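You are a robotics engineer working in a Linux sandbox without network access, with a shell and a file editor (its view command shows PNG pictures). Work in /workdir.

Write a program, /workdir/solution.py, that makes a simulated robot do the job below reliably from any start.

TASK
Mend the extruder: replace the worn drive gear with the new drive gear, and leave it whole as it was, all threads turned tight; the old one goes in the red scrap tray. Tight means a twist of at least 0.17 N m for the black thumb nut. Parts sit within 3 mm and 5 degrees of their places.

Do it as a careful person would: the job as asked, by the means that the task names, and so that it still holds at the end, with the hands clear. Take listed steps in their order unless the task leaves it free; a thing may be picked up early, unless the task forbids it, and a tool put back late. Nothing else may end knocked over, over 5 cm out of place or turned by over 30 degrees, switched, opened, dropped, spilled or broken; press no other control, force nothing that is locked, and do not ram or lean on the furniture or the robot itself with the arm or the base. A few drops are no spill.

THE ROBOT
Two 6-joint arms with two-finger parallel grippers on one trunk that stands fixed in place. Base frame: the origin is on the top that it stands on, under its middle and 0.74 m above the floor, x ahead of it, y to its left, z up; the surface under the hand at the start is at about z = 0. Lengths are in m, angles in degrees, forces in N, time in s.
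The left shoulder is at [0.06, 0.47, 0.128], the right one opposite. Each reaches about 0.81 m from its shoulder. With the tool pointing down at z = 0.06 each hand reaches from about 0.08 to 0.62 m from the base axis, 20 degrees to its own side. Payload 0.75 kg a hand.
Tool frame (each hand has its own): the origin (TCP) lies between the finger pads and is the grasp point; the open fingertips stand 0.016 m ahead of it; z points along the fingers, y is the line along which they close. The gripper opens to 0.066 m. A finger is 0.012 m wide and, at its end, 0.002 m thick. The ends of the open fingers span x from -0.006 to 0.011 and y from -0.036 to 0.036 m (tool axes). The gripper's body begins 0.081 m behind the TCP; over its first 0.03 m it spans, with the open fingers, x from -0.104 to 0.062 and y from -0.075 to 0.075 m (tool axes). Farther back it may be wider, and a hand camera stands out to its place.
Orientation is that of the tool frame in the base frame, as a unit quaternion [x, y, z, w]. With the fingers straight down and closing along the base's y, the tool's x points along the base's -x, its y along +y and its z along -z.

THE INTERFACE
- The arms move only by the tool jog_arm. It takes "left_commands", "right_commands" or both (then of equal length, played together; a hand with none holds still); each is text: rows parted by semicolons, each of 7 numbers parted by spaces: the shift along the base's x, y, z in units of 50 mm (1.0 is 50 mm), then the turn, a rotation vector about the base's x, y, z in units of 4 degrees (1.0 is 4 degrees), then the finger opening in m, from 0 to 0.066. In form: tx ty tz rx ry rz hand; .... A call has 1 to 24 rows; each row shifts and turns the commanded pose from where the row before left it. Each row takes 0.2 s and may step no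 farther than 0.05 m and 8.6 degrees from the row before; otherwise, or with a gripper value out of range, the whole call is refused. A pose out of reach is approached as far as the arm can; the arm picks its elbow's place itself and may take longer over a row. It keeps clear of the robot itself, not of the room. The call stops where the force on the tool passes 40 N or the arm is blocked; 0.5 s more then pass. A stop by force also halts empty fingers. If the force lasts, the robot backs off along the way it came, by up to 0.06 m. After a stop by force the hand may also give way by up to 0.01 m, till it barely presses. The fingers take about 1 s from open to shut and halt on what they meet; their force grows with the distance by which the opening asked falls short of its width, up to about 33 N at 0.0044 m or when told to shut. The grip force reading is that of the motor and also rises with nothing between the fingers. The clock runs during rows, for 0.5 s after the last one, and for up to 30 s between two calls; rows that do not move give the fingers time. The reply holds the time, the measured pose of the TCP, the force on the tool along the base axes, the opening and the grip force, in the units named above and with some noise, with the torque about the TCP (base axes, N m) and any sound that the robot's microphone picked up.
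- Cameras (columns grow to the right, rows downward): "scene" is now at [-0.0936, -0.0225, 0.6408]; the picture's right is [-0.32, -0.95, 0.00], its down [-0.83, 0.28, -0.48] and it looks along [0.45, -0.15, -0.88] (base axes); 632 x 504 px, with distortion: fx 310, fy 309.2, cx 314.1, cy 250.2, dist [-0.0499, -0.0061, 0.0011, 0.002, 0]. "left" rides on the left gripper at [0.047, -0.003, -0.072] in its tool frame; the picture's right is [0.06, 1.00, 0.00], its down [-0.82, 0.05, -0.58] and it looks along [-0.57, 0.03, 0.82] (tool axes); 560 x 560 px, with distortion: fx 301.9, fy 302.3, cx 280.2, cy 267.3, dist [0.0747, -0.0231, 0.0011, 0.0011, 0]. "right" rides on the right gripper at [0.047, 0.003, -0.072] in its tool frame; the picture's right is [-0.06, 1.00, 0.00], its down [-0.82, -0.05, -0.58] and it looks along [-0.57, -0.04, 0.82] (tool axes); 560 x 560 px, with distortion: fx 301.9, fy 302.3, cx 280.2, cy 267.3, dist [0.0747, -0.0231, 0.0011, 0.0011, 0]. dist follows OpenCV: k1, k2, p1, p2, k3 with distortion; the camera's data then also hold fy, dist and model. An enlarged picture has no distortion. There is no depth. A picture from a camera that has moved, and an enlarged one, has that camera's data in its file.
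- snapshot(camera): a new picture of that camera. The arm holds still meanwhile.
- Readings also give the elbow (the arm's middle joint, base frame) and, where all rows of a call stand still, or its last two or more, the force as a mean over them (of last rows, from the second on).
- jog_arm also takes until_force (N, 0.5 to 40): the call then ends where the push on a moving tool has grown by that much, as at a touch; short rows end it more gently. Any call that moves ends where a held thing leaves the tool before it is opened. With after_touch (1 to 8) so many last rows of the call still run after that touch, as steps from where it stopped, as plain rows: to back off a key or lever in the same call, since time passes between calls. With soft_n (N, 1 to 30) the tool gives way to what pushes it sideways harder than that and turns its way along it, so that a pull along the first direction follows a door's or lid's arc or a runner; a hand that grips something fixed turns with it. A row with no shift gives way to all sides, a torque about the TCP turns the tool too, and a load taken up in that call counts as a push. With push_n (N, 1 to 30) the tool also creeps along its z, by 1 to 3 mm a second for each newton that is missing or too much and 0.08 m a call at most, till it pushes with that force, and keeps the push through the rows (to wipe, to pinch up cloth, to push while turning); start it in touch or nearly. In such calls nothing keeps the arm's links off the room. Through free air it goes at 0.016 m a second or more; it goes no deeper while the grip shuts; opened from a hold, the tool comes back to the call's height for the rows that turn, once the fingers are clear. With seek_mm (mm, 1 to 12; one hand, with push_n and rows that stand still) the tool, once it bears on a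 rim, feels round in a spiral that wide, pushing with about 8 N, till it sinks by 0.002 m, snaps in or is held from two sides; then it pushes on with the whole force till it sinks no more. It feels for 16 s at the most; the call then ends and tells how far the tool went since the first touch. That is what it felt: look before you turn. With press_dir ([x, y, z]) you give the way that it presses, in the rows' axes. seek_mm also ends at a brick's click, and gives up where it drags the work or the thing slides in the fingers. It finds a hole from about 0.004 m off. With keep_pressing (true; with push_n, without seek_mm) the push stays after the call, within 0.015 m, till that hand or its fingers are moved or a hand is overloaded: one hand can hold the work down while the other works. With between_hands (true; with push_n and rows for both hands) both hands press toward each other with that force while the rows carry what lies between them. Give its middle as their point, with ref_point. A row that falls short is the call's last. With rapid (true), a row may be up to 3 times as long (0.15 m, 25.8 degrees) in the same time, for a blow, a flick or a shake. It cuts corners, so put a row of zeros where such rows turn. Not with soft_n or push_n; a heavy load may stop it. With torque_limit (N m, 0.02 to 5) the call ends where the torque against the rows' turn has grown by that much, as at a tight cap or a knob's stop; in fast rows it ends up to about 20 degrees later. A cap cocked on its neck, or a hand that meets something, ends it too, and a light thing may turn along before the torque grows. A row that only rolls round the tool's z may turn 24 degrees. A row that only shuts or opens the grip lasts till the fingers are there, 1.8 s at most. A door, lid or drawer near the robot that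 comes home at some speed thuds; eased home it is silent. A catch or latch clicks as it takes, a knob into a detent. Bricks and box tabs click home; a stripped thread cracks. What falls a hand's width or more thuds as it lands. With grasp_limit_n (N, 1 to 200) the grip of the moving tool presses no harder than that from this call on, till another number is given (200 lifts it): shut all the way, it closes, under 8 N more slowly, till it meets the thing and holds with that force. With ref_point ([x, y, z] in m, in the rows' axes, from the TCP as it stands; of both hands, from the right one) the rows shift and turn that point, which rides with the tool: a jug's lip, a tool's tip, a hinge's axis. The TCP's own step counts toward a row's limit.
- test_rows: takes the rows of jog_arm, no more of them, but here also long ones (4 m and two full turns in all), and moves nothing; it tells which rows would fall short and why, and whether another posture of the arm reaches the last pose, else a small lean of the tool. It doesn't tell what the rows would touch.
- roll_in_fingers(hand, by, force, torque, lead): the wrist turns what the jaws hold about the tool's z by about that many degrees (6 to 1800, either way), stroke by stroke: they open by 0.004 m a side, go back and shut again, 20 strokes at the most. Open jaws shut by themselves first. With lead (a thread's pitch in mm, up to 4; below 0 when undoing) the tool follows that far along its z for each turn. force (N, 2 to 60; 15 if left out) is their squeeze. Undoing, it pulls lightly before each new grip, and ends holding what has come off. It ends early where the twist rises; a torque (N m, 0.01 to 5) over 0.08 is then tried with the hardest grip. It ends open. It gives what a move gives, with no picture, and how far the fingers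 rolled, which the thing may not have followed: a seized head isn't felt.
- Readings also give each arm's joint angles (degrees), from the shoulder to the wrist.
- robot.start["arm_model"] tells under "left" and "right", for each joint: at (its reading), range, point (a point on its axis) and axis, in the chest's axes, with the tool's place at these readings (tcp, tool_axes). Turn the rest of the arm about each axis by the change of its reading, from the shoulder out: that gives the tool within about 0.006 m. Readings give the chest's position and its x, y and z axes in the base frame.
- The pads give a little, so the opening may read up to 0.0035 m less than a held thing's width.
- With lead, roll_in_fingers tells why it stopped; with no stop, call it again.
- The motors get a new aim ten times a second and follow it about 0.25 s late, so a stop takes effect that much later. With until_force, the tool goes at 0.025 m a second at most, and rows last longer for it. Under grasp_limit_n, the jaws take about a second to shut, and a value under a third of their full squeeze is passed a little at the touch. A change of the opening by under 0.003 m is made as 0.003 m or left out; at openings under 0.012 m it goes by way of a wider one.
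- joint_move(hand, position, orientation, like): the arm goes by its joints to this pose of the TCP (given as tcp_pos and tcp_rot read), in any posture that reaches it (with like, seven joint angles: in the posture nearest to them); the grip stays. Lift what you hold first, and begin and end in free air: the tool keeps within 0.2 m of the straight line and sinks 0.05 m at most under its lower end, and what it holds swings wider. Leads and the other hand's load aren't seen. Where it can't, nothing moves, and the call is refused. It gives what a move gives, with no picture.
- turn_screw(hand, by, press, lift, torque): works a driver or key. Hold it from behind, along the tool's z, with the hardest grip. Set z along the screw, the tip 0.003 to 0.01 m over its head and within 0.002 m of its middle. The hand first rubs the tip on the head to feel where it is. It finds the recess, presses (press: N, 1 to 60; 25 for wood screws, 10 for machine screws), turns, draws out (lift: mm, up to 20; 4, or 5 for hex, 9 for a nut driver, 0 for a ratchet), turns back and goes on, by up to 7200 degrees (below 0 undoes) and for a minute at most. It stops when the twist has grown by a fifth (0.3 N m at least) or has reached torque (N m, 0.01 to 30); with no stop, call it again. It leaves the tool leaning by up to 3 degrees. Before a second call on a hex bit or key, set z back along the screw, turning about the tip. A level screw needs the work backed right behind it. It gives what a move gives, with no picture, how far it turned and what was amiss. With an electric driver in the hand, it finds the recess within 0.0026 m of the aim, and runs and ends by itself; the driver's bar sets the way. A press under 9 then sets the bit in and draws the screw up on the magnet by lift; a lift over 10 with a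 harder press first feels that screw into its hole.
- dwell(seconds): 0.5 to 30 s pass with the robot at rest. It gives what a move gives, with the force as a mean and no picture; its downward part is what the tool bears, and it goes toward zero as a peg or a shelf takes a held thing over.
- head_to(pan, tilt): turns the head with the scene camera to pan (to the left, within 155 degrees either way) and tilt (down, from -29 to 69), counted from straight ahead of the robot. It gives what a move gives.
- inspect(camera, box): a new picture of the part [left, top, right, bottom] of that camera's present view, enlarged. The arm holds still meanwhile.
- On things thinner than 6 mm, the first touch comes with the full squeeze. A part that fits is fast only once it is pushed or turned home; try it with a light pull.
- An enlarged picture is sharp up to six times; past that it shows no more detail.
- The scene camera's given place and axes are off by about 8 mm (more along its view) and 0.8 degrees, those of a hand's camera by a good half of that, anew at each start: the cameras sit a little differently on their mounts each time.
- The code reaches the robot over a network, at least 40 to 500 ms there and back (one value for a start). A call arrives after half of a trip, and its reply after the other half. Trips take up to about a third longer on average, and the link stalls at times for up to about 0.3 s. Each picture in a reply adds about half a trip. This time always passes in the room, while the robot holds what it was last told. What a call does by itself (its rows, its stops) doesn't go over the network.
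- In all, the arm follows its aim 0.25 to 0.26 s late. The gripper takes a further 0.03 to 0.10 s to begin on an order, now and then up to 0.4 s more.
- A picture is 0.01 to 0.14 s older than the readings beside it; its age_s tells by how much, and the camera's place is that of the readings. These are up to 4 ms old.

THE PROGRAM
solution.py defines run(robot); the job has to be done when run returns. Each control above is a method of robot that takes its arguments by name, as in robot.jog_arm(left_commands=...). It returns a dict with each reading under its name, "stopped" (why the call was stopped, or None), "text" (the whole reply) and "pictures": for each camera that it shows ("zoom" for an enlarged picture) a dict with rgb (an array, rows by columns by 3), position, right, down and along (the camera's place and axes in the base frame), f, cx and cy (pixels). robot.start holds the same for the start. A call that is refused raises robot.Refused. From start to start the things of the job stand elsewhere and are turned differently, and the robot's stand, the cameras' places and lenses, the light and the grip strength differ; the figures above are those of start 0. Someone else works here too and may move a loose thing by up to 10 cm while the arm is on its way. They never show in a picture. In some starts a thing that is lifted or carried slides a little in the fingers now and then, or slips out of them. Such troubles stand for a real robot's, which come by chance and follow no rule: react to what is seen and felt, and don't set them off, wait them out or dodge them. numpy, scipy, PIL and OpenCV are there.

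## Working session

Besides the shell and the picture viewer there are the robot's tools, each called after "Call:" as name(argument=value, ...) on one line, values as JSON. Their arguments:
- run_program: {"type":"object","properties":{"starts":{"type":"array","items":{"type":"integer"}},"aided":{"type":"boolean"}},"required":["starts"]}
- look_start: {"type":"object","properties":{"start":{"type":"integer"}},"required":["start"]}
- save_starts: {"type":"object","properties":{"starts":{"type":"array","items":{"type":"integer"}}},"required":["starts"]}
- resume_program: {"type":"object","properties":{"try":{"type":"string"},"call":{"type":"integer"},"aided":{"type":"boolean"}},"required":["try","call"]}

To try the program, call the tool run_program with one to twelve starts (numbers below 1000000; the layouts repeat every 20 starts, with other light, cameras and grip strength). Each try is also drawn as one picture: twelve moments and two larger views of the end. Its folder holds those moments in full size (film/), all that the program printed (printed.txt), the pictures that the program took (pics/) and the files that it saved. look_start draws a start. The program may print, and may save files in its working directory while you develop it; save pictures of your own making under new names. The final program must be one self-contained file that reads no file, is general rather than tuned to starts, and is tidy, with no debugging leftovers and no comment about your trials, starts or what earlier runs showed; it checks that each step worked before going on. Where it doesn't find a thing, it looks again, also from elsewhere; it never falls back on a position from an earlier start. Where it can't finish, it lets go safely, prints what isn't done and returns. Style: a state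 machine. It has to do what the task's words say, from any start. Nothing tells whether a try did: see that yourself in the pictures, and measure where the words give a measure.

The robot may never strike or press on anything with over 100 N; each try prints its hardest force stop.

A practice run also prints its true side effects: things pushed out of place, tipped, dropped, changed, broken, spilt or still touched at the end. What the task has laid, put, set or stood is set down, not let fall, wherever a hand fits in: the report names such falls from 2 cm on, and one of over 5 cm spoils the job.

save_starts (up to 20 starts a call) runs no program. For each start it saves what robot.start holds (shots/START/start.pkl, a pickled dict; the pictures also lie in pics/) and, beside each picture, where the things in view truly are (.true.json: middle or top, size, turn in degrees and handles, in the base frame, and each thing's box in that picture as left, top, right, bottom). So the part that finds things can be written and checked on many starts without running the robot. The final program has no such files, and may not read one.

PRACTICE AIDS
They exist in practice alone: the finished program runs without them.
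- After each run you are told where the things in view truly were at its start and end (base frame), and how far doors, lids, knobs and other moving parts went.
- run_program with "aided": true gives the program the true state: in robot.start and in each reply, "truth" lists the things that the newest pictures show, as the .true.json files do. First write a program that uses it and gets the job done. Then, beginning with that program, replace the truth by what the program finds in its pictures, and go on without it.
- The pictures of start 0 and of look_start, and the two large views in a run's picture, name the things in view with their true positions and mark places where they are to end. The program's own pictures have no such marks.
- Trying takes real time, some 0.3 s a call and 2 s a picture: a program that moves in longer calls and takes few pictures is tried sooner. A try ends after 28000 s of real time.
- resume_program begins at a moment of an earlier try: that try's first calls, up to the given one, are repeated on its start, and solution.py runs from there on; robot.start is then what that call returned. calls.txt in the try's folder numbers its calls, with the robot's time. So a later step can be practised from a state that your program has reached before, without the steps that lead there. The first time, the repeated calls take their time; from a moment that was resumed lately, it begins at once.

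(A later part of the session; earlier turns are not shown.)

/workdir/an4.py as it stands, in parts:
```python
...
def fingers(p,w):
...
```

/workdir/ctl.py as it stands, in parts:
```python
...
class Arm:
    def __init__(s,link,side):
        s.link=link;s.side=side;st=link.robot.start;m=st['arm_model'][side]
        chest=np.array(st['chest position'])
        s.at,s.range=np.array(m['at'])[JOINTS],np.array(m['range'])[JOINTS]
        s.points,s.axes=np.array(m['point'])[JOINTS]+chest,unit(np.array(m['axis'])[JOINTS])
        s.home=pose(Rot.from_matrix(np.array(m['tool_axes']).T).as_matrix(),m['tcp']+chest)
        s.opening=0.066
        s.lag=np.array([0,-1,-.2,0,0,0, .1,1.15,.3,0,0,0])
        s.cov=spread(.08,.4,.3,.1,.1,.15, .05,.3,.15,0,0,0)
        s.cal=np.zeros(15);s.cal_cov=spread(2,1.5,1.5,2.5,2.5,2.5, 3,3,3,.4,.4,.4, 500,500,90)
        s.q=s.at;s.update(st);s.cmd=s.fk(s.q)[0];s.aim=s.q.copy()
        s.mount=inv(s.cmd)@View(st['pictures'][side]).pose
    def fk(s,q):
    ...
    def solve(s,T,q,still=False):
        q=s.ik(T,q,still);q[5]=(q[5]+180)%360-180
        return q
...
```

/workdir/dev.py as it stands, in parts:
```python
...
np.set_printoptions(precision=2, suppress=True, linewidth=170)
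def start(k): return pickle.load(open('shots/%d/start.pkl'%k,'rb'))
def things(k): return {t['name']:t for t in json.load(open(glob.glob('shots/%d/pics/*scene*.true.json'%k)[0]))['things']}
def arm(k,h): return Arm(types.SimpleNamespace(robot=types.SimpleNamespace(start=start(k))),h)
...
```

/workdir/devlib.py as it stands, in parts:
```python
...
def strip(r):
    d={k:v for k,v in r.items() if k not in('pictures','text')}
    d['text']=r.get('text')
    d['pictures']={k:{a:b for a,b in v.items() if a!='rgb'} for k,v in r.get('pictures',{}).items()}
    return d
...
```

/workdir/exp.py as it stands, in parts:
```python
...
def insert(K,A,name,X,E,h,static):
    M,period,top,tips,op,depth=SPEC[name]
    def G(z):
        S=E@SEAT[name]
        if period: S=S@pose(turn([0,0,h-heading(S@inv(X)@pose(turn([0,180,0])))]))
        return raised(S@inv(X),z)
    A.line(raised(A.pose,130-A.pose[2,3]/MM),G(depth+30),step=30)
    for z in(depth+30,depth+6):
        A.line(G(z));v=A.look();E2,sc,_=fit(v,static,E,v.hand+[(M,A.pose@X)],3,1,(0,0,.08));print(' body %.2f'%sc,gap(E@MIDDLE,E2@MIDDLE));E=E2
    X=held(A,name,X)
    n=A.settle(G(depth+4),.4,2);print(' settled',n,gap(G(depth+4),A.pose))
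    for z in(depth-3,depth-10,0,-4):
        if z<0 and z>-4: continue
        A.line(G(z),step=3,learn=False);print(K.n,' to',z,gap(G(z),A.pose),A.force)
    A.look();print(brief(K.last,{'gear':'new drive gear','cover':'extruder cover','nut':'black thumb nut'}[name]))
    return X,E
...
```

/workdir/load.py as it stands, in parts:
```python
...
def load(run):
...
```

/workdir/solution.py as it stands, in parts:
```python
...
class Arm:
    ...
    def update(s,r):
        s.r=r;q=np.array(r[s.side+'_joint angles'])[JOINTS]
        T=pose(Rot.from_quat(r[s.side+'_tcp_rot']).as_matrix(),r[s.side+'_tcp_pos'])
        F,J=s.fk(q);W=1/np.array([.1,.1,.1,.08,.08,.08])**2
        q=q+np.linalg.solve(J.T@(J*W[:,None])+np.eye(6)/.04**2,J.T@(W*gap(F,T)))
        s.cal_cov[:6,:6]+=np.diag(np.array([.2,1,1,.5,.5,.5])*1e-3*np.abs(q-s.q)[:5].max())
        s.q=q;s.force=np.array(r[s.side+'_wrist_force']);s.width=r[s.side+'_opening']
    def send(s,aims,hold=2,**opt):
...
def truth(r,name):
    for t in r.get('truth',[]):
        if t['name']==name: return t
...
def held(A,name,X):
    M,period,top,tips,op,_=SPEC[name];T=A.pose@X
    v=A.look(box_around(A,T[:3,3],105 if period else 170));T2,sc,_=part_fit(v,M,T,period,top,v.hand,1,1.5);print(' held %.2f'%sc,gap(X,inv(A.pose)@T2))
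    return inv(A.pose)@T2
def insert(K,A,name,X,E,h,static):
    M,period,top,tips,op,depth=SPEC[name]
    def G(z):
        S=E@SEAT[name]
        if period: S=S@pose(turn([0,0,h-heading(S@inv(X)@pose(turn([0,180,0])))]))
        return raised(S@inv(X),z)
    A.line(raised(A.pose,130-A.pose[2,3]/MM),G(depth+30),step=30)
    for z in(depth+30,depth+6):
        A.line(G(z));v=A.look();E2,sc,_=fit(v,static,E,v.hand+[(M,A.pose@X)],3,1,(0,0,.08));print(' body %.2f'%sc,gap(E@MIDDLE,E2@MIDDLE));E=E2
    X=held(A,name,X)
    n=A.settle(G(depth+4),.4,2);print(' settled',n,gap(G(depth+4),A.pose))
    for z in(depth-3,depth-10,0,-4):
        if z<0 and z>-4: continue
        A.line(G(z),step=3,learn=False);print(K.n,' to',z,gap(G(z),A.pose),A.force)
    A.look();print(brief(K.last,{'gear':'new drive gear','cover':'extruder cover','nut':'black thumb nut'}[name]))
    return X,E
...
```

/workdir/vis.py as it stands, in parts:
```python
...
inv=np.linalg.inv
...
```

```bash
mkdir -p /workdir/src; cd /workdir/src; cat > a_geometry.py <<'E'
"""Replace the extruder's worn drive gear with the new one.

The scene camera finds the things; the hand cameras then fit edge models to them,
which also calibrates each arm. A state machine takes the extruder apart, scraps the
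worn gear and rebuilds the stack, looking before and after every step.

Poses are 4x4 matrices in metres. Angles are in degrees, small lengths in millimetres.
"""
from dataclasses import dataclass
from functools import cached_property

import cv2
import numpy as np
from numpy.linalg import inv, norm
from scipy.spatial import ConvexHull
from scipy.spatial.transform import Rotation

MM = 1e-3


class Setback(Exception):
    """A step did not go as it should; the job regroups and looks again."""


# ------------------------------------------------------------------ geometry

def turn(vector):
    return Rotation.from_rotvec(vector, degrees=True).as_matrix()


def rotvec(matrix):
    return Rotation.from_matrix(matrix).as_rotvec(degrees=True)


def pose(rotation=np.eye(3), position=(0, 0, 0)):
    T = np.eye(4)
    T[:3, :3], T[:3, 3] = rotation, position
    return T


def at(x=0, y=0, z=0):
    return pose(position=np.array([x, y, z]) * MM)


def turned(x=0, y=0, z=0):
    return pose(turn([x, y, z]))


def upright(position, yaw):
    return pose(turn([0, 0, yaw]), position)


def raised(T, millimetres):
    return at(z=millimetres) @ T


def apply(T, points):
    return np.asarray(points) @ T[:3, :3].T + T[:3, 3]


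def unit(vectors):
    return vectors / norm(vectors, axis=-1, keepdims=True)


def gap(A, B):
    """The shift (mm) and turn (degrees) from pose A to pose B, along the outer axes."""
    return np.r_[(B[:3, 3] - A[:3, 3]) / MM, rotvec(B[:3, :3] @ A[:3, :3].T)]


def moved(T, step):
    return pose(turn(step[3:]) @ T[:3, :3], T[:3, 3] + step[:3] * MM)


def heading(T):
    return np.degrees(np.arctan2(T[1, 0] - T[0, 1], T[0, 0] + T[1, 1]))


def tilt(T):
    return np.degrees(np.arccos(np.clip(T[2, 2], -1, 1)))


def wrapped(angle):
    return (angle + 180) % 360 - 180


def angle_about(axis, a, b):
    """The turn about the axis that takes direction a towards direction b."""
    return np.degrees(np.arctan2(axis @ np.cross(a, b), a @ b - (a @ axis) * (b @ axis)))


def variances(*sigmas):
    return np.diag(np.square(np.hstack(sigmas).astype(float)))


E
cat > b_vision.py <<'E'
# ------------------------------------------------------------------ vision

class View:
    """A picture without distortion, with the pose of its camera and what blocks its sight."""
    COARSE = 3

    def __init__(self, picture):
        rgb = np.ascontiguousarray(picture["rgb"])
        self.f, self.centre = picture["f"], np.array([picture["cx"], picture["cy"]], float)
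        if picture.get("dist") is not None:
            ideal = np.array([[self.f, 0, self.centre[0]], [0, self.f, self.centre[1]], [0, 0, 1]])
            lens = ideal.copy()
            lens[1, 1] = picture["fy"]
            rgb = cv2.undistort(rgb, lens, np.array(picture["dist"], float), None, ideal)
        self.rgb, self.size = rgb, np.array(rgb.shape[1::-1])
        self.image = cv2.GaussianBlur(np.sqrt(rgb.astype(np.float32) + 8) * 16, (0, 0), 0.9)
        axes = np.array([picture["right"], picture["down"], picture["along"]]).T
        self.pose = pose(Rotation.from_matrix(axes).as_matrix(), picture["position"])
        self.blockers = []

    @property
    def eye(self):
        return self.pose[:3, 3]

    def project(self, points):
        local = apply(inv(self.pose), points)
        return local[..., :2] / np.maximum(local[..., 2:], 1e-3) * self.f + self.centre

    def rays(self, pixels):
        flat = (np.asarray(pixels, float) - self.centre) / self.f
        return unit(np.insert(flat, 2, 1, axis=-1) @ self.pose[:3, :3].T)

    def at_height(self, pixels, z):
        rays = self.rays(pixels)
        return self.eye + rays * (z - self.eye[2]) / np.minimum(rays[..., 2:], -0.05)

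    @cached_property
    def edge_maps(self):
        """Coarse maps of edge strength, one for each of twelve directions."""
        small = cv2.resize(self.image, None, fx=1 / self.COARSE, fy=1 / self.COARSE, interpolation=cv2.INTER_AREA)
        gx, gy = cv2.Sobel(small, cv2.CV_32F, 1, 0) / 8, cv2.Sobel(small, cv2.CV_32F, 0, 1) / 8
        size = norm(np.hypot(gx, gy), axis=2)
        maps = []
        for angle in np.arange(12) * np.pi / 12:
            along = norm(gx * np.cos(angle) + gy * np.sin(angle), axis=2)
            maps.append(cv2.GaussianBlur((along / (size + 1e-3)) ** 8 * size ** 2 / (size ** 2 + 100), (0, 0), 1))
        return np.array(maps, np.float32)

    @cached_property
    def balanced(self):
        """The picture scaled so that the grey of the table is (1, 1, 1)."""
        rgb = cv2.GaussianBlur(self.rgb.astype(np.float32), (0, 0), 0.7)
        grey = (rgb.min(axis=2) > 0.6 * rgb.max(axis=2)) & (rgb.max(axis=2) > 70)
        return (rgb + 4) / (np.median(rgb[grey], axis=0) + 4 if grey.any() else 128)

    def patches(self, colour, z):
        """Centre and side lengths (mm, longer first) of each patch of a colour that lies at height z."""
        mask = colour(*np.moveaxis(self.balanced, 2, 0)).astype(np.uint8)
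        mask = cv2.morphologyEx(mask, cv2.MORPH_CLOSE, np.ones((3, 3), np.uint8))
        found = []
        for outline in cv2.findContours(mask, cv2.RETR_EXTERNAL, cv2.CHAIN_APPROX_NONE)[0]:
            if len(outline) >= 8:
                points = self.at_height(outline[:, 0], z)[:, :2] / MM
                centre, sides, _ = cv2.minAreaRect(points.astype(np.float32))
                found.append((np.r_[np.array(centre) * MM, z], np.sort(sides)[::-1]))
        return found


class Shape:
    """Edges to look for in a picture, and convex solids that hide edges. Built in millimetres."""

    def __init__(self):
        self.solids, self.marks, self.tubes, self.bores = [], [], [], []

    def solid(self, corners):
        self.solids.append(ConvexHull(np.array(corners, float) * MM).equations)

    def line(self, a, b, face1=(0, 0, 0), face2=(0, 0, 0), radius=0, step=1.5, trim=0.8):
        """An edge between two faces, given by their normals; it may be rounded."""
        a, b = np.array(a, float), np.array(b, float)
        length, along = norm(b - a), unit(b - a)
        for u in np.linspace(trim, length - trim, max(2, int((length - 2 * trim) / step))):
            self.marks.append([*(a + u * along) * MM, *along, *face1, *face2, radius * MM, 1])

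    def box(self, low, high, radius=0, step=1.5, edges=True):
        ends, inset = np.array([low, high], float), 0.15 + 0.35 * radius
        self.solid(np.stack(np.meshgrid(*(ends + [[inset], [-inset]]).T), -1).reshape(-1, 3))
        for axis, i, j in np.ndindex(3 * edges, 2, 2):
            u, v = (axis + 1) % 3, (axis + 2) % 3
            face1, face2 = np.eye(3)[u] * (2 * i - 1), np.eye(3)[v] * (2 * j - 1)
            edge = ends.copy()
            edge[:, u], edge[:, v] = ends[i, u], ends[j, v]
            self.line(*(edge - radius * (face1 + face2)), face1, face2, radius, step, 0.8 + radius)

    def ring(self, x, y, z, radius, count=24, weight=1):
        for a in np.arange(count) * 2 * np.pi / count:
            point = np.array([x + radius * np.cos(a), y + radius * np.sin(a), z]) * MM
            self.marks.append([*point, -np.sin(a), np.cos(a), 0, 0, 0, 0, 0, 0, 0, 0, weight])

    def rod(self, x, y, z0, z1, radius, weight=1):
        self.solid([[x + (radius - 0.1) * np.cos(a), y + (radius - 0.1) * np.sin(a), z]
                    for a in np.arange(16) * np.pi / 8 for z in (z0 + 0.1, z1 - 0.1)])
        for z in np.linspace(z0 + 0.7, z1 - 0.7, max(2, int((z1 - z0) / 1.5))) if weight else ():
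            self.tubes.append([x * MM, y * MM, z * MM, radius * MM, weight])

    def bore(self, x, z0, z1, radius, weight=1):
        """A hole right through: its upper rim, and the lower one as far as it shows inside."""
        self.ring(x, 0, z1, radius, weight=weight)
        self.bores.append([x * MM, z0 * MM, z1 * MM, radius * MM, weight])

    def star(self, teeth, root, tip, z0, z1, step):
        a = np.arange(2 * teeth) * np.pi / teeth
        corners = np.c_[np.cos(a), np.sin(a), 0 * a] * np.tile([tip, root], teeth)[:, None]
        for p, q in zip(corners, np.roll(corners, -1, axis=0)):
            flank = unit(np.cross(q - p, [0, 0, 1]))
            self.line(p + [0, 0, z1], q + [0, 0, z1], step=step, trim=0.6)
            self.line(p + [0, 0, z0], q + [0, 0, z0], flank, (0, 0, -1), step=step, trim=0.6)
        self.rod(0, 0, z0, z1, root, weight=0)

    def hides(self, eye, points, margin=0):
        hidden = np.zeros(len(points), bool)
        for planes in self.solids:
            start, rate = planes[:, :3] @ eye + planes[:, 3] - margin, (points - eye) @ planes[:, :3].T
            with np.errstate(divide="ignore", invalid="ignore"):
                t = -start / rate
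            enter, leave = np.where(rate < 0, t, 0).max(axis=1), np.where(rate > 0, t, 1).min(axis=1)
            hidden |= np.maximum(enter, 0) < np.minimum(leave, 1)
        return hidden

    def edges(self, eye):
        """Rows of point, direction and weight for the edges that show from the eye."""
        marks = np.array(self.marks)
        points, along, face1, face2 = (marks[:, k:k + 3] for k in (0, 3, 6, 9))
        sight = unit(eye - points)
        front1, front2 = (sight * face1).sum(axis=1), (sight * face2).sum(axis=1)
        shows = ~face1.any(axis=1) | (front1 * front2 < 0) | ((marks[:, 12] == 0) & (front1 > 0) & (front2 > 0))
        side = unit(np.cross(along, sight))
        side *= np.sign((side * (face1 + face2)).sum(axis=1, keepdims=True))
        rows = [np.c_[points + side * marks[:, 12:13], along, marks[:, 13]][shows]]
        if self.tubes:
            tubes = np.array(self.tubes)
            towards = eye[:2] - tubes[:, :2]
            c = np.minimum(tubes[:, 3:4] / norm(towards, axis=1, keepdims=True), 1)
            for sign in (1, -1):
                rim = unit(towards) * c + sign * unit(towards)[:, ::-1] * [-1, 1] * np.sqrt(1 - c * c)
                rows.append(np.c_[tubes[:, :2] + rim * tubes[:, 3:4], tubes[:, 2],
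                                  np.tile([0, 0, 1], (len(tubes), 1)), tubes[:, 4]][c[:, 0] < 0.5])
        rows = np.vstack(rows)
        rows = [rows[~self.hides(eye, rows[:, :3])]]
        a = np.arange(24) * np.pi / 12
        for x, z0, z1, radius, weight in self.bores:
            rim = np.c_[x + radius * np.cos(a), radius * np.sin(a), z0 + 0 * a]
            mouth = rim + (eye - rim) * (z1 - z0) / (eye[2] - z0)
            inside = (np.hypot(mouth[:, 0] - x, mouth[:, 1]) < radius - 0.3 * MM) & (eye[2] > z1)
            rows.append(np.c_[rim, -np.sin(a), np.cos(a), 0 * a, weight + 0 * a][inside])
        return np.vstack(rows)


def joined(*members):
    """One shape from several, each given with its shift."""
    whole = Shape()
    for shape, T in members:
        shift = T[:3, 3]
        whole.solids += [np.c_[planes[:, :3], planes[:, 3] - planes[:, :3] @ shift] for planes in shape.solids]
        whole.marks += [[*(row[:3] + shift), *row[3:]] for row in shape.marks]
        whole.tubes += [[*(row[:3] + shift), *row[3:]] for row in shape.tubes]
    return whole


def visible(view, shape, T, blockers):
    eye = apply(inv(T), view.eye)
    rows = shape.edges(eye)
    points = apply(T, rows[:, :3])
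    pixels = view.project(points)
    shows = ((pixels > 4) & (pixels < view.size - 5)).all(axis=1)
    shows &= norm(np.cross(rows[:, 3:6], unit(eye - rows[:, :3])), axis=1) > 0.15
    for blocker, B in [*view.blockers, *blockers]:
        shows &= ~blocker.hides(apply(inv(B), view.eye), apply(inv(B), points), 0.7 * MM)
    return rows[shows, :3], rows[shows, 3:6], rows[shows, 6]


def in_picture(view, T, points, along):
    pixels = view.project(apply(T, points))
    tangents = unit(view.project(apply(T, points + 1e-4 * along)) - pixels)
    return pixels, tangents, tangents[:, ::-1] * [-1, 1]


def nearest_edges(view, pixels, tangents, normals, sigma):
    """Distance along each normal to the likeliest edge in the picture, and its strength (0 to 1)."""
    reach = int(np.ceil(2.5 * sigma)) + 1
    steps = np.arange(-reach - 2, reach + 3)[None, :, None] * normals[:, None]
    profile = 0
    for offset in (-2, 0, 2):
        grid = ((pixels + offset * tangents)[:, None] + steps).astype(np.float32)
        profile = profile + cv2.remap(view.image, grid, None, cv2.INTER_LINEAR, borderMode=cv2.BORDER_REPLICATE) / 3
    slope = norm(profile[:, 2:] - profile[:, :-2], axis=2) / 2
    a, b, c = slope[:, :-2], slope[:, 1:-1], slope[:, 2:]
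    distance = np.arange(-reach, reach + 1) + np.clip(0.5 * (a - c) / np.minimum(a - 2 * b + c, -1e-6), -0.5, 0.5)
    strength = np.where((b >= a) & (b > c), b * b / (b * b + 36), 0)
    best = np.arange(len(pixels)), np.argmax(strength * np.exp(-distance ** 2 / (2 * sigma ** 2)), axis=1)
    return distance[best], strength[best]


@dataclass
class Search:
    """A shape to be found in a view near a guessed pose.

    The doubt gives the spread of the guess about the pivot, along and about the shape's
    own axes. Every fit returns a pose and the share of the edges that it explains.
    """
    view: View
    shape: Shape
    guess: np.ndarray
    pivot: np.ndarray
    doubt: tuple
    blockers: tuple = ()

    def fit(self, T, sigmas=(10, 7, 5, 3.5, 2.5, 2, 1.5, 1.5)):
        view, pivot = self.view, self.pivot
        prior = 1 / np.r_[np.array(self.doubt[:3]) * MM, np.radians(self.doubt[3:])] ** 2
        for k, sigma in enumerate(sigmas):
            if k % 3 == 0:
                points, along, weights = visible(view, self.shape, T, self.blockers)
                if len(points) < 25:
                    return T, 0.0
            pixels, tangents, normals = in_picture(view, T, points, along)
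            distance, strength = nearest_edges(view, pixels, tangents, normals, sigma)
            to_camera = inv(view.pose) @ T
            local = apply(to_camera, points)
            slope = np.c_[normals, -(normals * local[:, :2]).sum(axis=1) / local[:, 2]] * view.f / local[:, 2:]
            slope = slope @ to_camera[:3, :3]
            J = np.c_[slope, np.cross(points - pivot, slope)]
            X = inv(self.guess) @ T
            strayed = np.r_[apply(X, pivot) - pivot, np.radians(rotvec(X[:3, :3]))]
            step = np.zeros(6)
            for scale in (sigma, 0.7 * sigma, 0.5 * sigma):
                w = weights * strength / (1 + ((distance - J @ step) / scale) ** 2) ** 2 / max(2, sigma) ** 2
                step = np.linalg.solve(J.T @ (J * w[:, None]) + np.diag(prior), J.T @ (w * distance) - prior * strayed)
            R = turn(np.degrees(step[3:]))
            T = T @ pose(R, pivot - R @ pivot + step[:3])
        return T, float(np.average(strength * np.exp(-(distance - J @ step) ** 2 / 2.9), weights=weights))

    def shifts(self, T, reach, count):
        """Poses shifted across the picture, by up to reach mm, where the outline meets edges; each with a merit."""
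        view, k = self.view, View.COARSE
        points, along, weights = visible(view, self.shape, T, self.blockers)
        if len(points) < 25:
            return []
        pixels, _, normals = in_picture(view, T, points, along)
        middle = apply(T, self.pivot)
        distance = norm(middle - view.eye)
        r = int(min(reach * MM / distance * view.f, 240) / k) + 1
        maps = np.pad(view.edge_maps, ((0, 0), (r + 1, r + 1), (r + 1, r + 1)), constant_values=0.1)
        directions = np.round(np.arctan2(normals[:, 1], normals[:, 0]) / np.pi * 12).astype(int) % 12
        merit = np.zeros((2 * r + 1, 2 * r + 1), np.float32)
        for (x, y), d, w in zip(np.round((pixels - 1) / k).astype(int) + 1, directions, weights / weights.sum()):
            merit += w * maps[d, y:y + 2 * r + 1, x:x + 2 * r + 1]
        peaks = np.argwhere(merit >= cv2.dilate(merit, np.ones((5, 5))))
        found = []
        for y, x in sorted(peaks, key=lambda p: -merit[p[0], p[1]])[:count]:
            ray = view.rays(view.project(middle) + (np.array([x, y]) - r) * k)
            found.append((pose(position=view.eye + ray * distance - middle) @ T, merit[y, x]))
        return found

    def scan(self, starts, reach, count=6):
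        """The best fit among the likeliest shifts of several starting poses."""
        shifted = [found for T in starts for found in self.shifts(T, reach, max(2, count // len(starts)))]
        fits = [self.fit(T) for T, _ in sorted(shifted, key=lambda found: -found[1])[:count]]
        return max(fits, key=lambda found: found[1], default=(self.guess, 0.0))

    def swung(self, T, x=0, y=0, z=0):
        return T @ pose(position=self.pivot) @ turned(x, y, z) @ pose(position=-self.pivot)

    def locate(self, reach, good=0.68, rounds=8):
        """Fit from the guess, then from ever more starts round it until the fit is good."""
        random, best = np.random.default_rng(0), self.fit(self.guess)
        for k in range(rounds):
            if best[1] > good:
                break
            base, spread = (best[0], 0.3) if k % 3 == 2 else (self.guess, 0.8)
            starts = [self.swung(base, *random.normal(size=3) * self.doubt[3:] * spread) for _ in range(5)]
            best = max(best, self.scan([base, *starts], reach, 5), key=lambda found: found[1])
        return self.fit(best[0], (3, 2, 1.5, 1.5))


E
cat > c_things.py <<'E'
# ------------------------------------------------------------------ the things

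PAD = 3.5            # middle of the finger pads along the tool's x
TIPS = 16            # the fingertips along the tool's z
MIDDLE = at(z=80)    # middle of the stack, in the extruder's frame


def body_shape():
    """The extruder without its loose parts; x runs from the pin past the shaft to the stud."""
    shape = Shape()
    shape.box((-65, -50, 0), (65, 50, 11.6), radius=0.6, step=3)
    shape.box((-27.35, -27.35, 11.6), (27.35, 27.35, 22.4))
    shape.box((-21, -21, 8), (21, 21, 52), edges=False)
    shape.box((-31.05, -21, 51.8), (31.05, 21, 57.7), radius=1.4)
    for x, y in ((1, 1), (1, -1), (-1, 1), (-1, -1)):
        shape.ring(15.55 * x, 15.55 * y, 58.2, 2.42, 12)
    for x, radius, foot, top in ((-24, 3.05, 79.5, 87.9), (0, 2.55, 62, 87.9), (24, 3.05, 79.5, 102.4)):
        shape.rod(x, 0, foot, top - 3, radius)
        shape.ring(x, 0, top, 1.95, 16)
    for x in (-24, 24):
        shape.rod(x, 0, 58, 78.8, 4.5, weight=0.3)
    shape.ring(-12.9, 0, 64, 4.7, weight=0.5)
    return shape


def cover_shape():
    shape = Shape()
    shape.box((-34, -15, 0), (34, 15, 10))
    for x in (-24, 0, 24):
        shape.bore(x, 0, 10, 3.25)
    return shape


def nut_shape():
    shape = Shape()
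    shape.star(24, 11.6, 12.25, 4.4, 14, step=0.5)
    shape.bore(0, 0, 14, 3.3)
    return shape


def gear_shape():
    shape = Shape()
    shape.star(17, 9.05, 10.8, 8.3, 20, step=0.7)
    shape.bore(0, 0, 20, 2.75, weight=2)
    shape.rod(0, 0, 0, 8, 7, weight=0)
    return shape


def finger_shape(opening):
    shape = Shape()
    y = opening / MM / 2 - 0.05
    a, b, c = np.array([[PAD + 5.04, y, TIPS], [PAD - 5.04, y, TIPS], [PAD + 5.04, y + 1.6, TIPS]])
    inner, outer = np.array([-7.8, 2.2, -22]), np.array([4, 10.5, -22])
    roots = [b + 2.5 * inner, c + 2.5 * outer, a + [10, 5.5, -55], b + [-19.5, 26.25, -55]]
    for side in (-1, 1):
        mirror = np.array([1, side, 1])
        for start, end, step in ((a, b, 0.6), (a, c, 0.35), (b, b + inner, 1), (c, c + 0.7 * outer, 1)):
            shape.line(start * mirror, end * mirror, step=step, trim=step)
        shape.solid(np.array([a, b, c, *roots]) * mirror + [0, 0.1 * side, -0.1])
    return shape


def red(r, g, b):
    return (r > 1.8 * g) & (r > 1.6 * b)


def blue(r, g, b):
    return (b > 1.5 * r) & (b > 1.15 * g)


def gold(r, g, b):
    return (r > 1.7 * b) & (g > 1.3 * b) & (g > 0.5 * r)


def black(r, g, b):
    return np.maximum(np.maximum(r, g), b) < 0.5


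@dataclass(eq=False)
class Part:
    name: str
    shape: Shape
    colour: object
    seat: np.ndarray     # its pose in the extruder's frame
    entry: float         # height over the seat at which it meets the tip of its post
    height: float
    width: float         # between the fingers
    tips: float          # height of the fingertips when they grip it
    lean: float          # of the tool, by preference
    tooth: float = 0     # angle from tooth to tooth; none if it is not round


OVERHEAD = -28           # the lean that puts the hand's camera on the axis of what it holds
BODY = body_shape()
NUT = Part("thumb nut", nut_shape(), black, at(24, 0, 89), 13, 14, 23.4, 4.5, OVERHEAD, 15)
COVER = Part("cover", cover_shape(), red, at(0, 0, 79), 23, 10, 29.6, 2, 0)
WORN_GEAR = Part("worn gear", gear_shape(), red, at(0, 0, 58), 29.5, 20, 20.4, 9, 0, 360 / 17)
NEW_GEAR = Part("new gear", gear_shape(), gold, at(0, 0, 58), 29.5, 20, 20.4, 9, OVERHEAD, 360 / 17)


E
cd ..; cat > t1.py <<'E'
import pickle,json,glob,time,cv2
for f in('a_geometry','b_vision','c_things'): exec(open('src/%s.py'%f).read())
np.set_printoptions(precision=3, suppress=True, linewidth=170)
def start(k): return pickle.load(open('shots/%d/start.pkl'%k,'rb'))
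def things(k): return {t['name']:t for t in json.load(open(glob.glob('shots/%d/pics/*scene*.true.json'%k)[0]))['things']}
for k in range(20):
    v=View(start(k)['pictures']['scene']);t=things(k)
    ok=lambda c:-0.05<c[0]<0.5 and abs(c[1])<.4
    s=''
    for col,z,name in((red,.08,'extruder'),(red,.018,'red scrap tray'),(blue,.008,'blue parts tray'),(gold,.02,'new drive gear'),(black,.1,'black thumb nut')):
        P=[(c,sd) for c,sd in v.patches(col,z) if ok(c)]
        P.sort(key=lambda p:norm(p[0][:2]-t[name]['centre'][:2]))
        s+=' | %d %s %s'%(len(P),np.round((P[0][0][:2]-t[name]['centre'][:2])*1e3).astype(int),P[0][1].astype(int)) if P else ' | none'
    print(k,s)
E
python3 t1.py
```

```text
0  | 4 [-8 -8] [90 58] | 2 [  3 -14] [118 117] | 1 [  1 -11] [107 102] | 3 [  3 -10] [17 13] | 5 [  2 -13] [24 17]
1  | 4 [-20   2] [68 54] | 4 [-15   0] [119 110] | 1 [-14  -2] [105 102] | 3 [-13  -1] [15 14] | 7 [-13  -2] [19 13]
2  | 5 [-27 -26] [81 76] | 4 [-13 -17] [120 113] | 1 [ -6 -22] [106 101] | 3 [ -4 -22] [15 14] | 6 [ -9 -21] [21 18]
3  | 5 [-12  11] [85 42] | 5 [-8  7] [116 116] | 1 [-6 11] [104 104] | 2 [-5 11] [15 15] | 14 [-41   2] [18 14]
4  | 4 [-15  -2] [68 61] | 4 [-7 -5] [116 114] | 1 [-4 -6] [105 103] | 3 [-2 -6] [14 13] | 6 [-15  -9] [15  7]
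5  | 3 [-4  2] [88 55] | 2 [3 1] [118 114] | 1 [7 1] [105 104] | 3 [10  2] [15 12] | 8 [ 4 -2] [21 13]
6  | 4 [6 7] [68 53] | 2 [13 13] [118 109] | 1 [15 13] [107 102] | 2 [18 14] [12 11] | 5 [4 7] [10  2]
7  | 4 [-17  -1] [88 54] | 2 [-8 -7] [118 114] | 1 [-12  -7] [103 102] | 3 [-10  -6] [15 12] | 10 [-9 -5] [20 17]
8  | 3 [ 6 -1] [90 63] | 2 [ 17 -11] [125 118] | 1 [12 -1] [108 104] | 2 [14  1] [18 13] | 8 [16 -7] [23 18]
9  | 6 [16 14] [19 15] | 6 [-6  5] [119 112] | 1 [-8 -2] [103 103] | 1 [-8 -1] [14 14] | 1 [ 112 -125] [9 4]
10  | 4 [-1 14] [85 48] | 2 [ 9 12] [119 115] | 1 [ 6 13] [106 102] | 3 [ 9 14] [15 14] | 10 [-2 10] [11  4]
11  | 6 [7 5] [69 63] | 5 [11 -2] [123 114] | 1 [14  8] [108 106] | 3 [17  9] [15 12] | 4 [15  2] [24 19]
12  | 4 [-9  3] [82 42] | 4 [-6  3] [119 111] | 1 [-1  2] [106 103] | 3 [1 2] [14 13] | 3 [333 -79] [47 15]
13  | 4 [-7 -9] [66 63] | 2 [  1 -14] [117 117] | 1 [  1 -11] [106 103] | 2 [  3 -10] [16 13] | 11 [ -4 -16] [18 15]
14  | 4 [ 7 -8] [67 53] | 4 [15 -9] [121 117] | 1 [15 -3] [107 104] | 2 [16 -1] [16 14] | 11 [-19   2] [12  1]
15  | 4 [-14   8] [82 55] | 3 [-7  7] [117 114] | 1 [-9  3] [104 102] | 3 [-7  3] [14 13] | 9 [-17   1] [10  3]
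16  | 4 [-18  -4] [65 59] | 2 [-12  -6] [118 116] | 1 [-10 -14] [103 101] | 3 [ -7 -13] [12 10] | 10 [-10  -9] [20 15]
17  | 3 [-21   4] [71 64] | 3 [-11   9] [119 114] | 1 [-11   9] [106 102] | 2 [-9 11] [14 14] | 6 [-2 10] [7 0]
18  | 4 [-9  5] [84 50] | 4 [-2 -1] [119 115] | 1 [-4  6] [106 103] | 3 [-2  7] [15 12] | 8 [-12  -2] [7 3]
19  | 5 [ 4 19] [36 11] | 5 [-5  9] [115 115] | 1 [-9  8] [105 103] | 2 [-8 10] [14 12] | 9 [  84 -163] [35 25]
```

```bash
cd /workdir; sed -i 's/return (r > 1.8 \* g) & (r > 1.6 \* b)/return (r > 1.5 * g) \& (r > 1.35 * b)/' src/c_things.py; cat > t1.py <<'E'
import pickle,json,glob,time,cv2
for f in('a_geometry','b_vision','c_things'): exec(open('src/%s.py'%f).read())
np.set_printoptions(precision=2, suppress=True, linewidth=170)
def start(k): return pickle.load(open('shots/%d/start.pkl'%k,'rb'))
def things(k): return {t['name']:t for t in json.load(open(glob.glob('shots/%d/pics/*scene*.true.json'%k)[0]))['things']}
WHOLE=joined((BODY,at()),(COVER.shape,COVER.seat),(NUT.shape,NUT.seat))
def crop(v,P,half=60,k=3):
    c=np.round(v.project(P)).astype(int)-half
    M=np.array([[k,0,-c[0]*k],[0,k,-c[1]*k]],float)
    rgb=cv2.warpAffine(v.rgb,M,(2*half*k,)*2,flags=cv2.INTER_CUBIC)
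    R=v.pose[:3,:3]
    return View(dict(rgb=rgb,f=v.f*k,cx=(v.centre[0]-c[0])*k,cy=(v.centre[1]-c[1])*k,right=R[:,0],down=R[:,1],along=R[:,2],position=v.eye))
for k in range(20):
    v=View(start(k)['pictures']['scene']);t=things(k)['extruder'];t0=time.time()
    P=[(c,sd) for c,sd in v.patches(red,.08) if 0<c[0]<0.5 and abs(c[1])<.35 and 20<sd[0]<105]
    s=''
    for c,sd in sorted(P,key=lambda p:p[0][0]):
        z=crop(v,c,k=2);S=Search(z,WHOLE,upright([*c[:2],0],0),MIDDLE[:3,3],(30,30,10,1,1,300))
        T,sc=S.scan([S.swung(S.guess,z=a) for a in range(0,360,6)],45,10)
        s+=' | %s %.2f %s %.0f'%(sd.astype(int),sc,np.round((T[:2,3]-t['centre'][:2])*1e3).astype(int),wrapped(heading(T)-t['yaw']))
    print(k,'%.1fs'%(time.time()-t0),s)
E
python3 t1.py
```

```text
0 5.7s  | [84 79] 0.72 [  9 -11] 1 | [45 19] 0.32 [171  -1] -102 | [62 62] 0.29 [ 181 -137] 12 | [59 48] 0.33 [163  -1] -101
1 3.0s  | [76 68] 0.72 [-5 -1] 1 | [64 55] 0.28 [ 198 -182] -4 | [84 46] 0.29 [198 -66] -22
2 3.1s  | [84 78] 0.72 [  7 -21] -1 | [43 19] 0.34 [160 -46] -158 | [61 56] 0.34 [ 144 -156] -32
3 4.2s  | [91 47] 0.65 [-2  9] -0 | [70 21] 0.22 [162  35] 41 | [69 56] 0.32 [ 225 -234] 48 | [84 50] 0.28 [ 188 -128] -82
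4 4.0s  | [80 69] 0.66 [ 3 -5] -1 | [65 19] 0.24 [26 30] -172 | [64 58] 0.28 [ 178 -209] -7 | [81 46] 0.27 [160 -59] -19
5 3.3s  | [87 68] 0.69 [16  1] 0 | [46 17] 0.31 [ 252 -105] -75 | [63 62] 0.28 [ 214 -215] 34
6 6.2s  | [70 58] 0.75 [21 13] 0 | [42 15] 0.30 [227 -55] -153 | [60 60] 0.31 [ 231 -193] 42 | [61 45] 0.31 [250 -41] -56
7 6.2s  | [78 77] 0.72 [ 0 -6] 1 | [65 20] 0.25 [143 114] 18 | [69 57] 0.31 [ 221 -153] 25 | [87 49] 0.32 [211 -34] 9
8 4.7s  | [93 71] 0.77 [16 -5] 1 | [50 19] 0.30 [223 -55] 0 | [69 66] 0.28 [ 228 -178] -165
9 4.8s  | [74 44] 0.63 [5 2] 1 | [59 54] 0.18 [271 -72] -129 | [58 37] 0.23 [311  71] 17
10 6.3s  | [92 54] 0.68 [19 13] 1 | [49 19] 0.30 [ 247 -108] 28 | [76 54] 0.29 [ 249 -222] 38 | [54 50] 0.30 [ 247 -108] 28
11 6.8s  | [90 70] 0.66 [15  4] 0 | [54 16] 0.23 [ 44 120] 176 | [50 22] 0.28 [191  -8] -33 | [64 62] 0.26 [ 207 -153] 176 | [62 48] 0.28 [191  -8] -32
12 4.3s  | [86 50] 0.63 [4 4] -0 | [45 17] 0.27 [251 -20] -85 | [63 56] 0.32 [ 289 -145] 37 | [56 42] 0.28 [264   2] 28
13 3.3s  | [88 68] 0.72 [  9 -12] 0 | [44 19] 0.29 [ 45 -20] 178 | [62 60] 0.30 [ 187 -113] 98
14 5.6s  | [68 57] 0.76 [14 -6] 0 | [70 20] 0.22 [171 176] -3 | [50 21] 0.30 [268  44] -32 | [67 61] 0.29 [ 289 -101] 86 | [57 48] 0.30 [267  44] -32
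15 5.8s  | [84 66] 0.68 [5 4] 2 | [52 15] 0.23 [179 177] 33 | [48 21] 0.30 [244  38] 21 | [66 57] 0.29 [258 -77] 44 | [58 46] 0.30 [243  38] 21
16 4.9s  | [68 63] 0.73 [  3 -11] 1 | [31 10] 0.30 [146  66] 80 | [60 53] 0.30 [176 -78] 106 | [36 23] 0.29 [155  66] -72
17 4.0s  | [74 72] 0.71 [-3 10] 0 | [61 60] 0.28 [205 -63] 54 | [50 17] 0.21 [194 102] -29
18 4.3s  | [88 59] 0.65 [3 3] 1 | [83 46] 0.28 [ 179 -101] -91 | [77 53] 0.27 [ 227 -240] 113
19 5.6s  | [68 49] 0.67 [-4  9] 0 | [45 19] 0.31 [282 -60] -18 | [65 56] 0.36 [ 310 -180] 2 | [56 44] 0.31 [281 -60] -18
```

```bash
cd /workdir/src; cat > d_arm.py <<'E'
# ------------------------------------------------------------------ an arm

JOINTS = [0, 1, 3, 4, 5, 6]                   # the six that move
SHOULDER, ELBOW, PITCH, ROLL = 1, 2, 4, 5
ROW_UNITS = np.array([50, 50, 50, 4, 4, 4.0])
GRIPPER_LOW, GRIPPER_HIGH = np.array([-104, -75, -140]), np.array([62, 75, -81])


class Arm:
    """Kinematics, calibration and motion of one arm.

    q holds the joint readings. The calibration (six joint offsets, then the shift and turn of
    the camera on its mount) makes true poses of them. The joints trail their aim by a bias
    and, in the direction of travel, by a dead band; both are learnt from every free move.
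    """

    def __init__(self, robot, side):
        self.robot, self.side = robot, side
        model, chest = robot.start["arm_model"][side], np.array(robot.start["chest position"])
        self.zero, self.limits = np.array(model["at"])[JOINTS], np.array(model["range"])[JOINTS]
        self.points, self.axes = np.array(model["point"])[JOINTS] + chest, unit(np.array(model["axis"])[JOINTS])
        self.home = pose(Rotation.from_matrix(np.array(model["tool_axes"]).T).as_matrix(), model["tcp"] + chest)
        self.base = self.points[SHOULDER]
        self.calibration, self.calibrated = np.zeros(12), False
        self.lag = np.array([0, -1, -0.2, 0, 0, 0, 0.1, 1.15, 0.3, 0, 0, 0])
        self.lag_doubt = variances(0.08, 0.4, 0.3, 0.1, 0.1, 0.15, 0.05, 0.3, 0.15, 0, 0, 0)
        self.read(robot.start)
        self.opening = round(self.width * MM, 3)
        self.aim, self.command = self.q, self.forward(self.q)[0]
        self.mount = inv(self.command) @ View(robot.start["pictures"][side]).pose

    def forward(self, q):
        """The tool's pose and the Jacobian (mm and degrees a degree) at these joint angles."""
        T, axes, points = np.eye(4), [], []
        for R, axis, point in zip(turn(self.axes * (q - self.zero)[:, None]), self.axes, self.points):
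            axes.append(T[:3, :3] @ axis)
            points.append(apply(T, point))
            T = T @ pose(R, point - R @ point)
        T = T @ self.home
        return T, np.c_[np.radians(np.cross(axes, T[:3, 3] - points)) / MM, axes].T

    def inverse(self, T):
        """Joint readings that put the tool at T, or stretch the arm towards it."""
        a, elbow, wrist = self.axes, self.points[ELBOW], self.points[PITCH]
        upper, fore, target = elbow - self.base, wrist - elbow, apply(T @ inv(self.home), wrist) - self.base
        bend = (target @ target - upper @ upper - fore @ fore) / (2 * norm(upper) * norm(fore))
        d = np.zeros(6)
        d[2] = np.degrees(np.arccos(np.clip(bend, -1, 0.985))) - angle_about(a[2], upper, fore)
        d[0] = angle_about(a[0], upper + fore, target)
        d[1] = angle_about(a[1], upper + turn(a[2] * d[2]) @ fore, turn(-a[0] * d[0]) @ target)
        rest = turn(-a[2] * d[2]) @ turn(-a[1] * d[1]) @ turn(-a[0] * d[0]) @ T[:3, :3] @ self.home[:3, :3].T
        d[4] = np.degrees(np.arccos(np.clip(a[3] @ rest @ a[5], -1, 1))) - angle_about(a[4], a[3], a[5])
        d[3] = angle_about(a[3], turn(a[4] * d[4]) @ a[5], rest @ a[5])
        d[5] = angle_about(a[5], a[4], turn(-a[4] * d[4]) @ turn(-a[3] * d[3]) @ rest @ a[4])
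        return wrapped(self.zero + d - self.calibration[:6])

    def strain(self, T):
        """How awkward it is to hold the tool at T; infinite where the arm cannot."""
        q = self.inverse(T)
        slack = np.minimum(q - self.limits[:, 0], self.limits[:, 1] - q)
        if q[ELBOW] < 28 or q[PITCH] < 12 or slack.min() < 8:
            return np.inf
        return np.square(np.maximum([60 - q[ELBOW], q[ELBOW] - 130, 40 - q[PITCH], 30 - slack.min()], 0) / 12).sum()

    @property
    def pose(self):
        return self.forward(self.q + self.calibration[:6])[0]

    def read(self, reply):
        q = np.array(reply[f"{self.side}_joint angles"])[JOINTS]
        T = pose(Rotation.from_quat(reply[f"{self.side}_tcp_rot"]).as_matrix(), reply[f"{self.side}_tcp_pos"])
        self.q = q + self.correction(q, T, np.full(6, 0.04))
        self.width = reply[f"{self.side}_opening"] / MM
        self.twist = reply[f"{self.side}_wrist_torque"][2]

    def correction(self, q, T, freedom):
        """The change of q, of about the given size for each joint, that brings the tool closer to T."""
        F, J = self.forward(q)
        return np.linalg.solve(J.T @ J / 0.01 + np.diag(freedom ** -2.0), J.T @ gap(F, T) / 0.01)

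    def send(self, aims, hold=2, **options):
        """Jog through these joint aims, then hold still. Returns why the call was stopped, if it was."""
        rows, T = [], self.command
        for q in aims:
            N = self.forward(q)[0]
            step = gap(T, N)
            for left in range(int(max(norm(step[:3]) / 49, norm(step[3:]) / 8.5)) + 1, 0, -1):
                rows.append(np.round(gap(T, N) / left / ROW_UNITS, 3))
                T = moved(T, rows[-1] * ROW_UNITS)
        rows += [np.zeros(6)] * hold
        for k in range(0, len(rows), 24):
            text = ";".join(" ".join(f"{v:.4f}" for v in (*row, self.opening)) for row in rows[k:k + 24])
            reply = self.robot.jog_arm(**{f"{self.side}_commands": text}, **options)
            self.read(reply)
            if reply["stopped"]:
                self.aim, self.command = self.q, self.forward(self.q)[0]
                self.lag_doubt[:6, :6] += np.eye(6) * 0.3 ** 2
                return reply["stopped"]
        if aims:
            self.aim, self.command = aims[-1], T
        return None

    def follow(self, way, free, **options):
        """Drive the joints through these readings, making up for their lag."""
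        start = q = self.q
        bias, band = self.lag[:6], np.maximum(self.lag[6:], 0)
        side, run, aims = np.clip((self.aim - q - bias) / (band + 1e-6), -1, 1), np.zeros(6), []
        for goal in way:
            step = goal - q
            new_side = np.where(abs(step) > 0.02, np.sign(step), 0)
            if np.abs((new_side - side) * band).max() > 0.4:
                aims.append(q + bias + new_side * band)
            aims.append(goal + bias + new_side * band)
            q, side, run = goal, new_side, np.where(run * step < 0, 0, run) + step
        stopped = self.send(aims, **options)
        drift = min(0.4, 0.03 + 0.01 * np.abs(self.q - start)[:ROLL].max())
        self.lag_doubt[:6, :6] += variances(np.array([0.3, 1, 0.6, 0.3, 0.5, 0.5]) * drift)
        if free and not stopped:
            to_joints, H = inv(self.forward(self.q)[1]), np.c_[np.eye(6), np.diag(side)]
            noise = to_joints @ variances(0.5, 0.5, 0.5, 0.2, 0.2, 0.2) @ to_joints.T
            noise += variances(np.where(np.abs(run) > 0.15, 0, band) + 0.03)
            gain = self.lag_doubt @ H.T @ inv(H @ self.lag_doubt @ H.T + noise)
            self.lag = self.lag + gain @ (self.aim - self.q - H @ self.lag)
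            self.lag_doubt = self.lag_doubt - gain @ H @ self.lag_doubt
        return stopped

    def route(self, stops, step=25):
        """Joint readings along straight lines through the stops, at most step mm apart."""
        offsets, way, here, poses = self.calibration[:6], [self.q], self.pose[:3, 3], []
        for T in stops:
            q0, q1, shift = way[-1], self.inverse(T), T[:3, 3] - here
            count = int(max(norm(shift) / MM / step, np.abs(q1 - q0).max() / 8)) + 1
            for u in np.arange(1, count + 1) / count:
                poses.append(pose(self.forward(q0 + u * (q1 - q0) + offsets)[0][:3, :3], here + u * shift))
                way.append(self.inverse(poses[-1]))
            here = T[:3, 3]
        way, freedom = np.array(way[1:]), np.full(6, 2.0)
        if np.abs(way[:, SHOULDER] - self.q[SHOULDER]).max() < 0.4:    # not worth crossing its dead band
            way[:, SHOULDER], freedom[SHOULDER] = self.q[SHOULDER], 1e-4
        return [q + self.correction(q + offsets, T, freedom) for q, T in zip(way, poses)]

    def go(self, *stops, step=25):
        """Move through free air."""
        stopped = self.follow(self.route(stops, step), free=True)
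        if stopped:
            raise Setback(f"the {self.side} arm was stopped: {stopped}")

    def push(self, *stops, step=3, **options):
        """Move while in touch with something. Returns why the move was stopped, if it was."""
        return self.follow(self.route(stops, step), free=False, **options)

    def settle(self, T, across=0.7, height=1.2, tries=8):
        """Go to T, and again until the tool rests that close (mm) to it."""
        for _ in range(tries):
            miss = gap(self.pose, T)
            if norm(miss[:2]) < across and abs(miss[2]) < height and norm(miss[3:]) < 1.2:
                return
            self.go(T, step=8)

    def set_fingers(self, millimetres):
        self.opening = millimetres * MM
        self.send([], hold=3 if millimetres else 1)

    def camera(self, q, calibration):
        return self.forward(q + calibration[:6])[0] @ moved(self.mount, calibration[6:])

    def look(self, point=None, half=280):
        """A view of so many pixels to each side of a point; without a point, of the whole picture."""
        camera = self.camera(self.q, self.calibration)
        local = np.array([0, 0, 1]) if point is None else apply(inv(camera), point)
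        x, y = np.clip(local[:2] / local[2] * 302 + [280, 267], half, 560 - half).astype(int).tolist()
        view = View(self.robot.inspect(camera=self.side, box=[x - half, y - half, x + half, y + half])["pictures"]["zoom"])
        view.pose, view.blockers = camera, [(finger_shape(self.width * MM), self.pose)]
        return view

    def sight_fingers(self):
        """Where the camera sees the point between the fingertips, in its own frame."""
        tip = np.array([PAD, 0, TIPS]) * MM
        view = self.look(apply(self.pose, tip), 150)
        fingers, view.blockers = view.blockers[0][0], []
        T, score = Search(view, fingers, self.pose, self.mount[:3, 3], (4, 4, 4, 0.1, 0.1, 0.1)).scan([self.pose], 14)
        if score < 0.35:
            raise Setback(f"the {self.side} camera does not see its fingers")
        return apply(inv(view.pose) @ T, tip)

    def calibrate(self, tip, sightings, extruder, doubt):
        """Fit the calibration to the fingertips and to sightings (q, pose in the camera) of the extruder.

        Returns the extruder's pose and how badly the sightings agree with it.
        """
        sigmas = np.array([2, 1.5, 1.5, 2.5, 2.5, 2.5, 3, 3, 3, 0.4, 0.4, 0.4, doubt, doubt, 1.5])

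        def placed(x):
            return upright(np.r_[extruder[:2, 3] + x[12:14] * MM, 0], heading(extruder) + x[14])

        def misses(x):
            rows = [x / sigmas, (apply(moved(self.mount, x[6:12]), tip) / MM - [PAD, 0, TIPS]) / [0.2, 0.2, 0.3]]
            for q, seen in sightings:
                miss = gap(placed(x) @ MIDDLE, self.camera(q, x[:12]) @ seen @ MIDDLE)
                rows.append(miss / [0.3, 0.3, 0.6, 0.15, 0.15, 0.12])
            return np.hstack(rows)

        x = np.zeros(15)
        for _ in range(4):
            miss = misses(x)
            J = np.array([misses(x + d) - miss for d in 1e-3 * np.eye(15)]).T / 1e-3
            x = x - np.linalg.lstsq(J, miss, rcond=None)[0]
        self.calibration = x[:12]
        return placed(x), np.sqrt(np.mean(misses(x) ** 2))


E
cat > e_job.py <<'E'
# ------------------------------------------------------------------ the job

TRAVEL = 145         # height of the tool between places
POLE = np.array([[0, 0, z] for z in np.arange(0, 0.6, 0.02)])
POLE_ROOM = 32       # from the pole's axis to the gripper
TIGHT = 0.37         # twist reading (N m) to turn the nut to; it includes the wrist's friction
THREAD_PITCH = 1.0
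MAX_SETBACKS = 14


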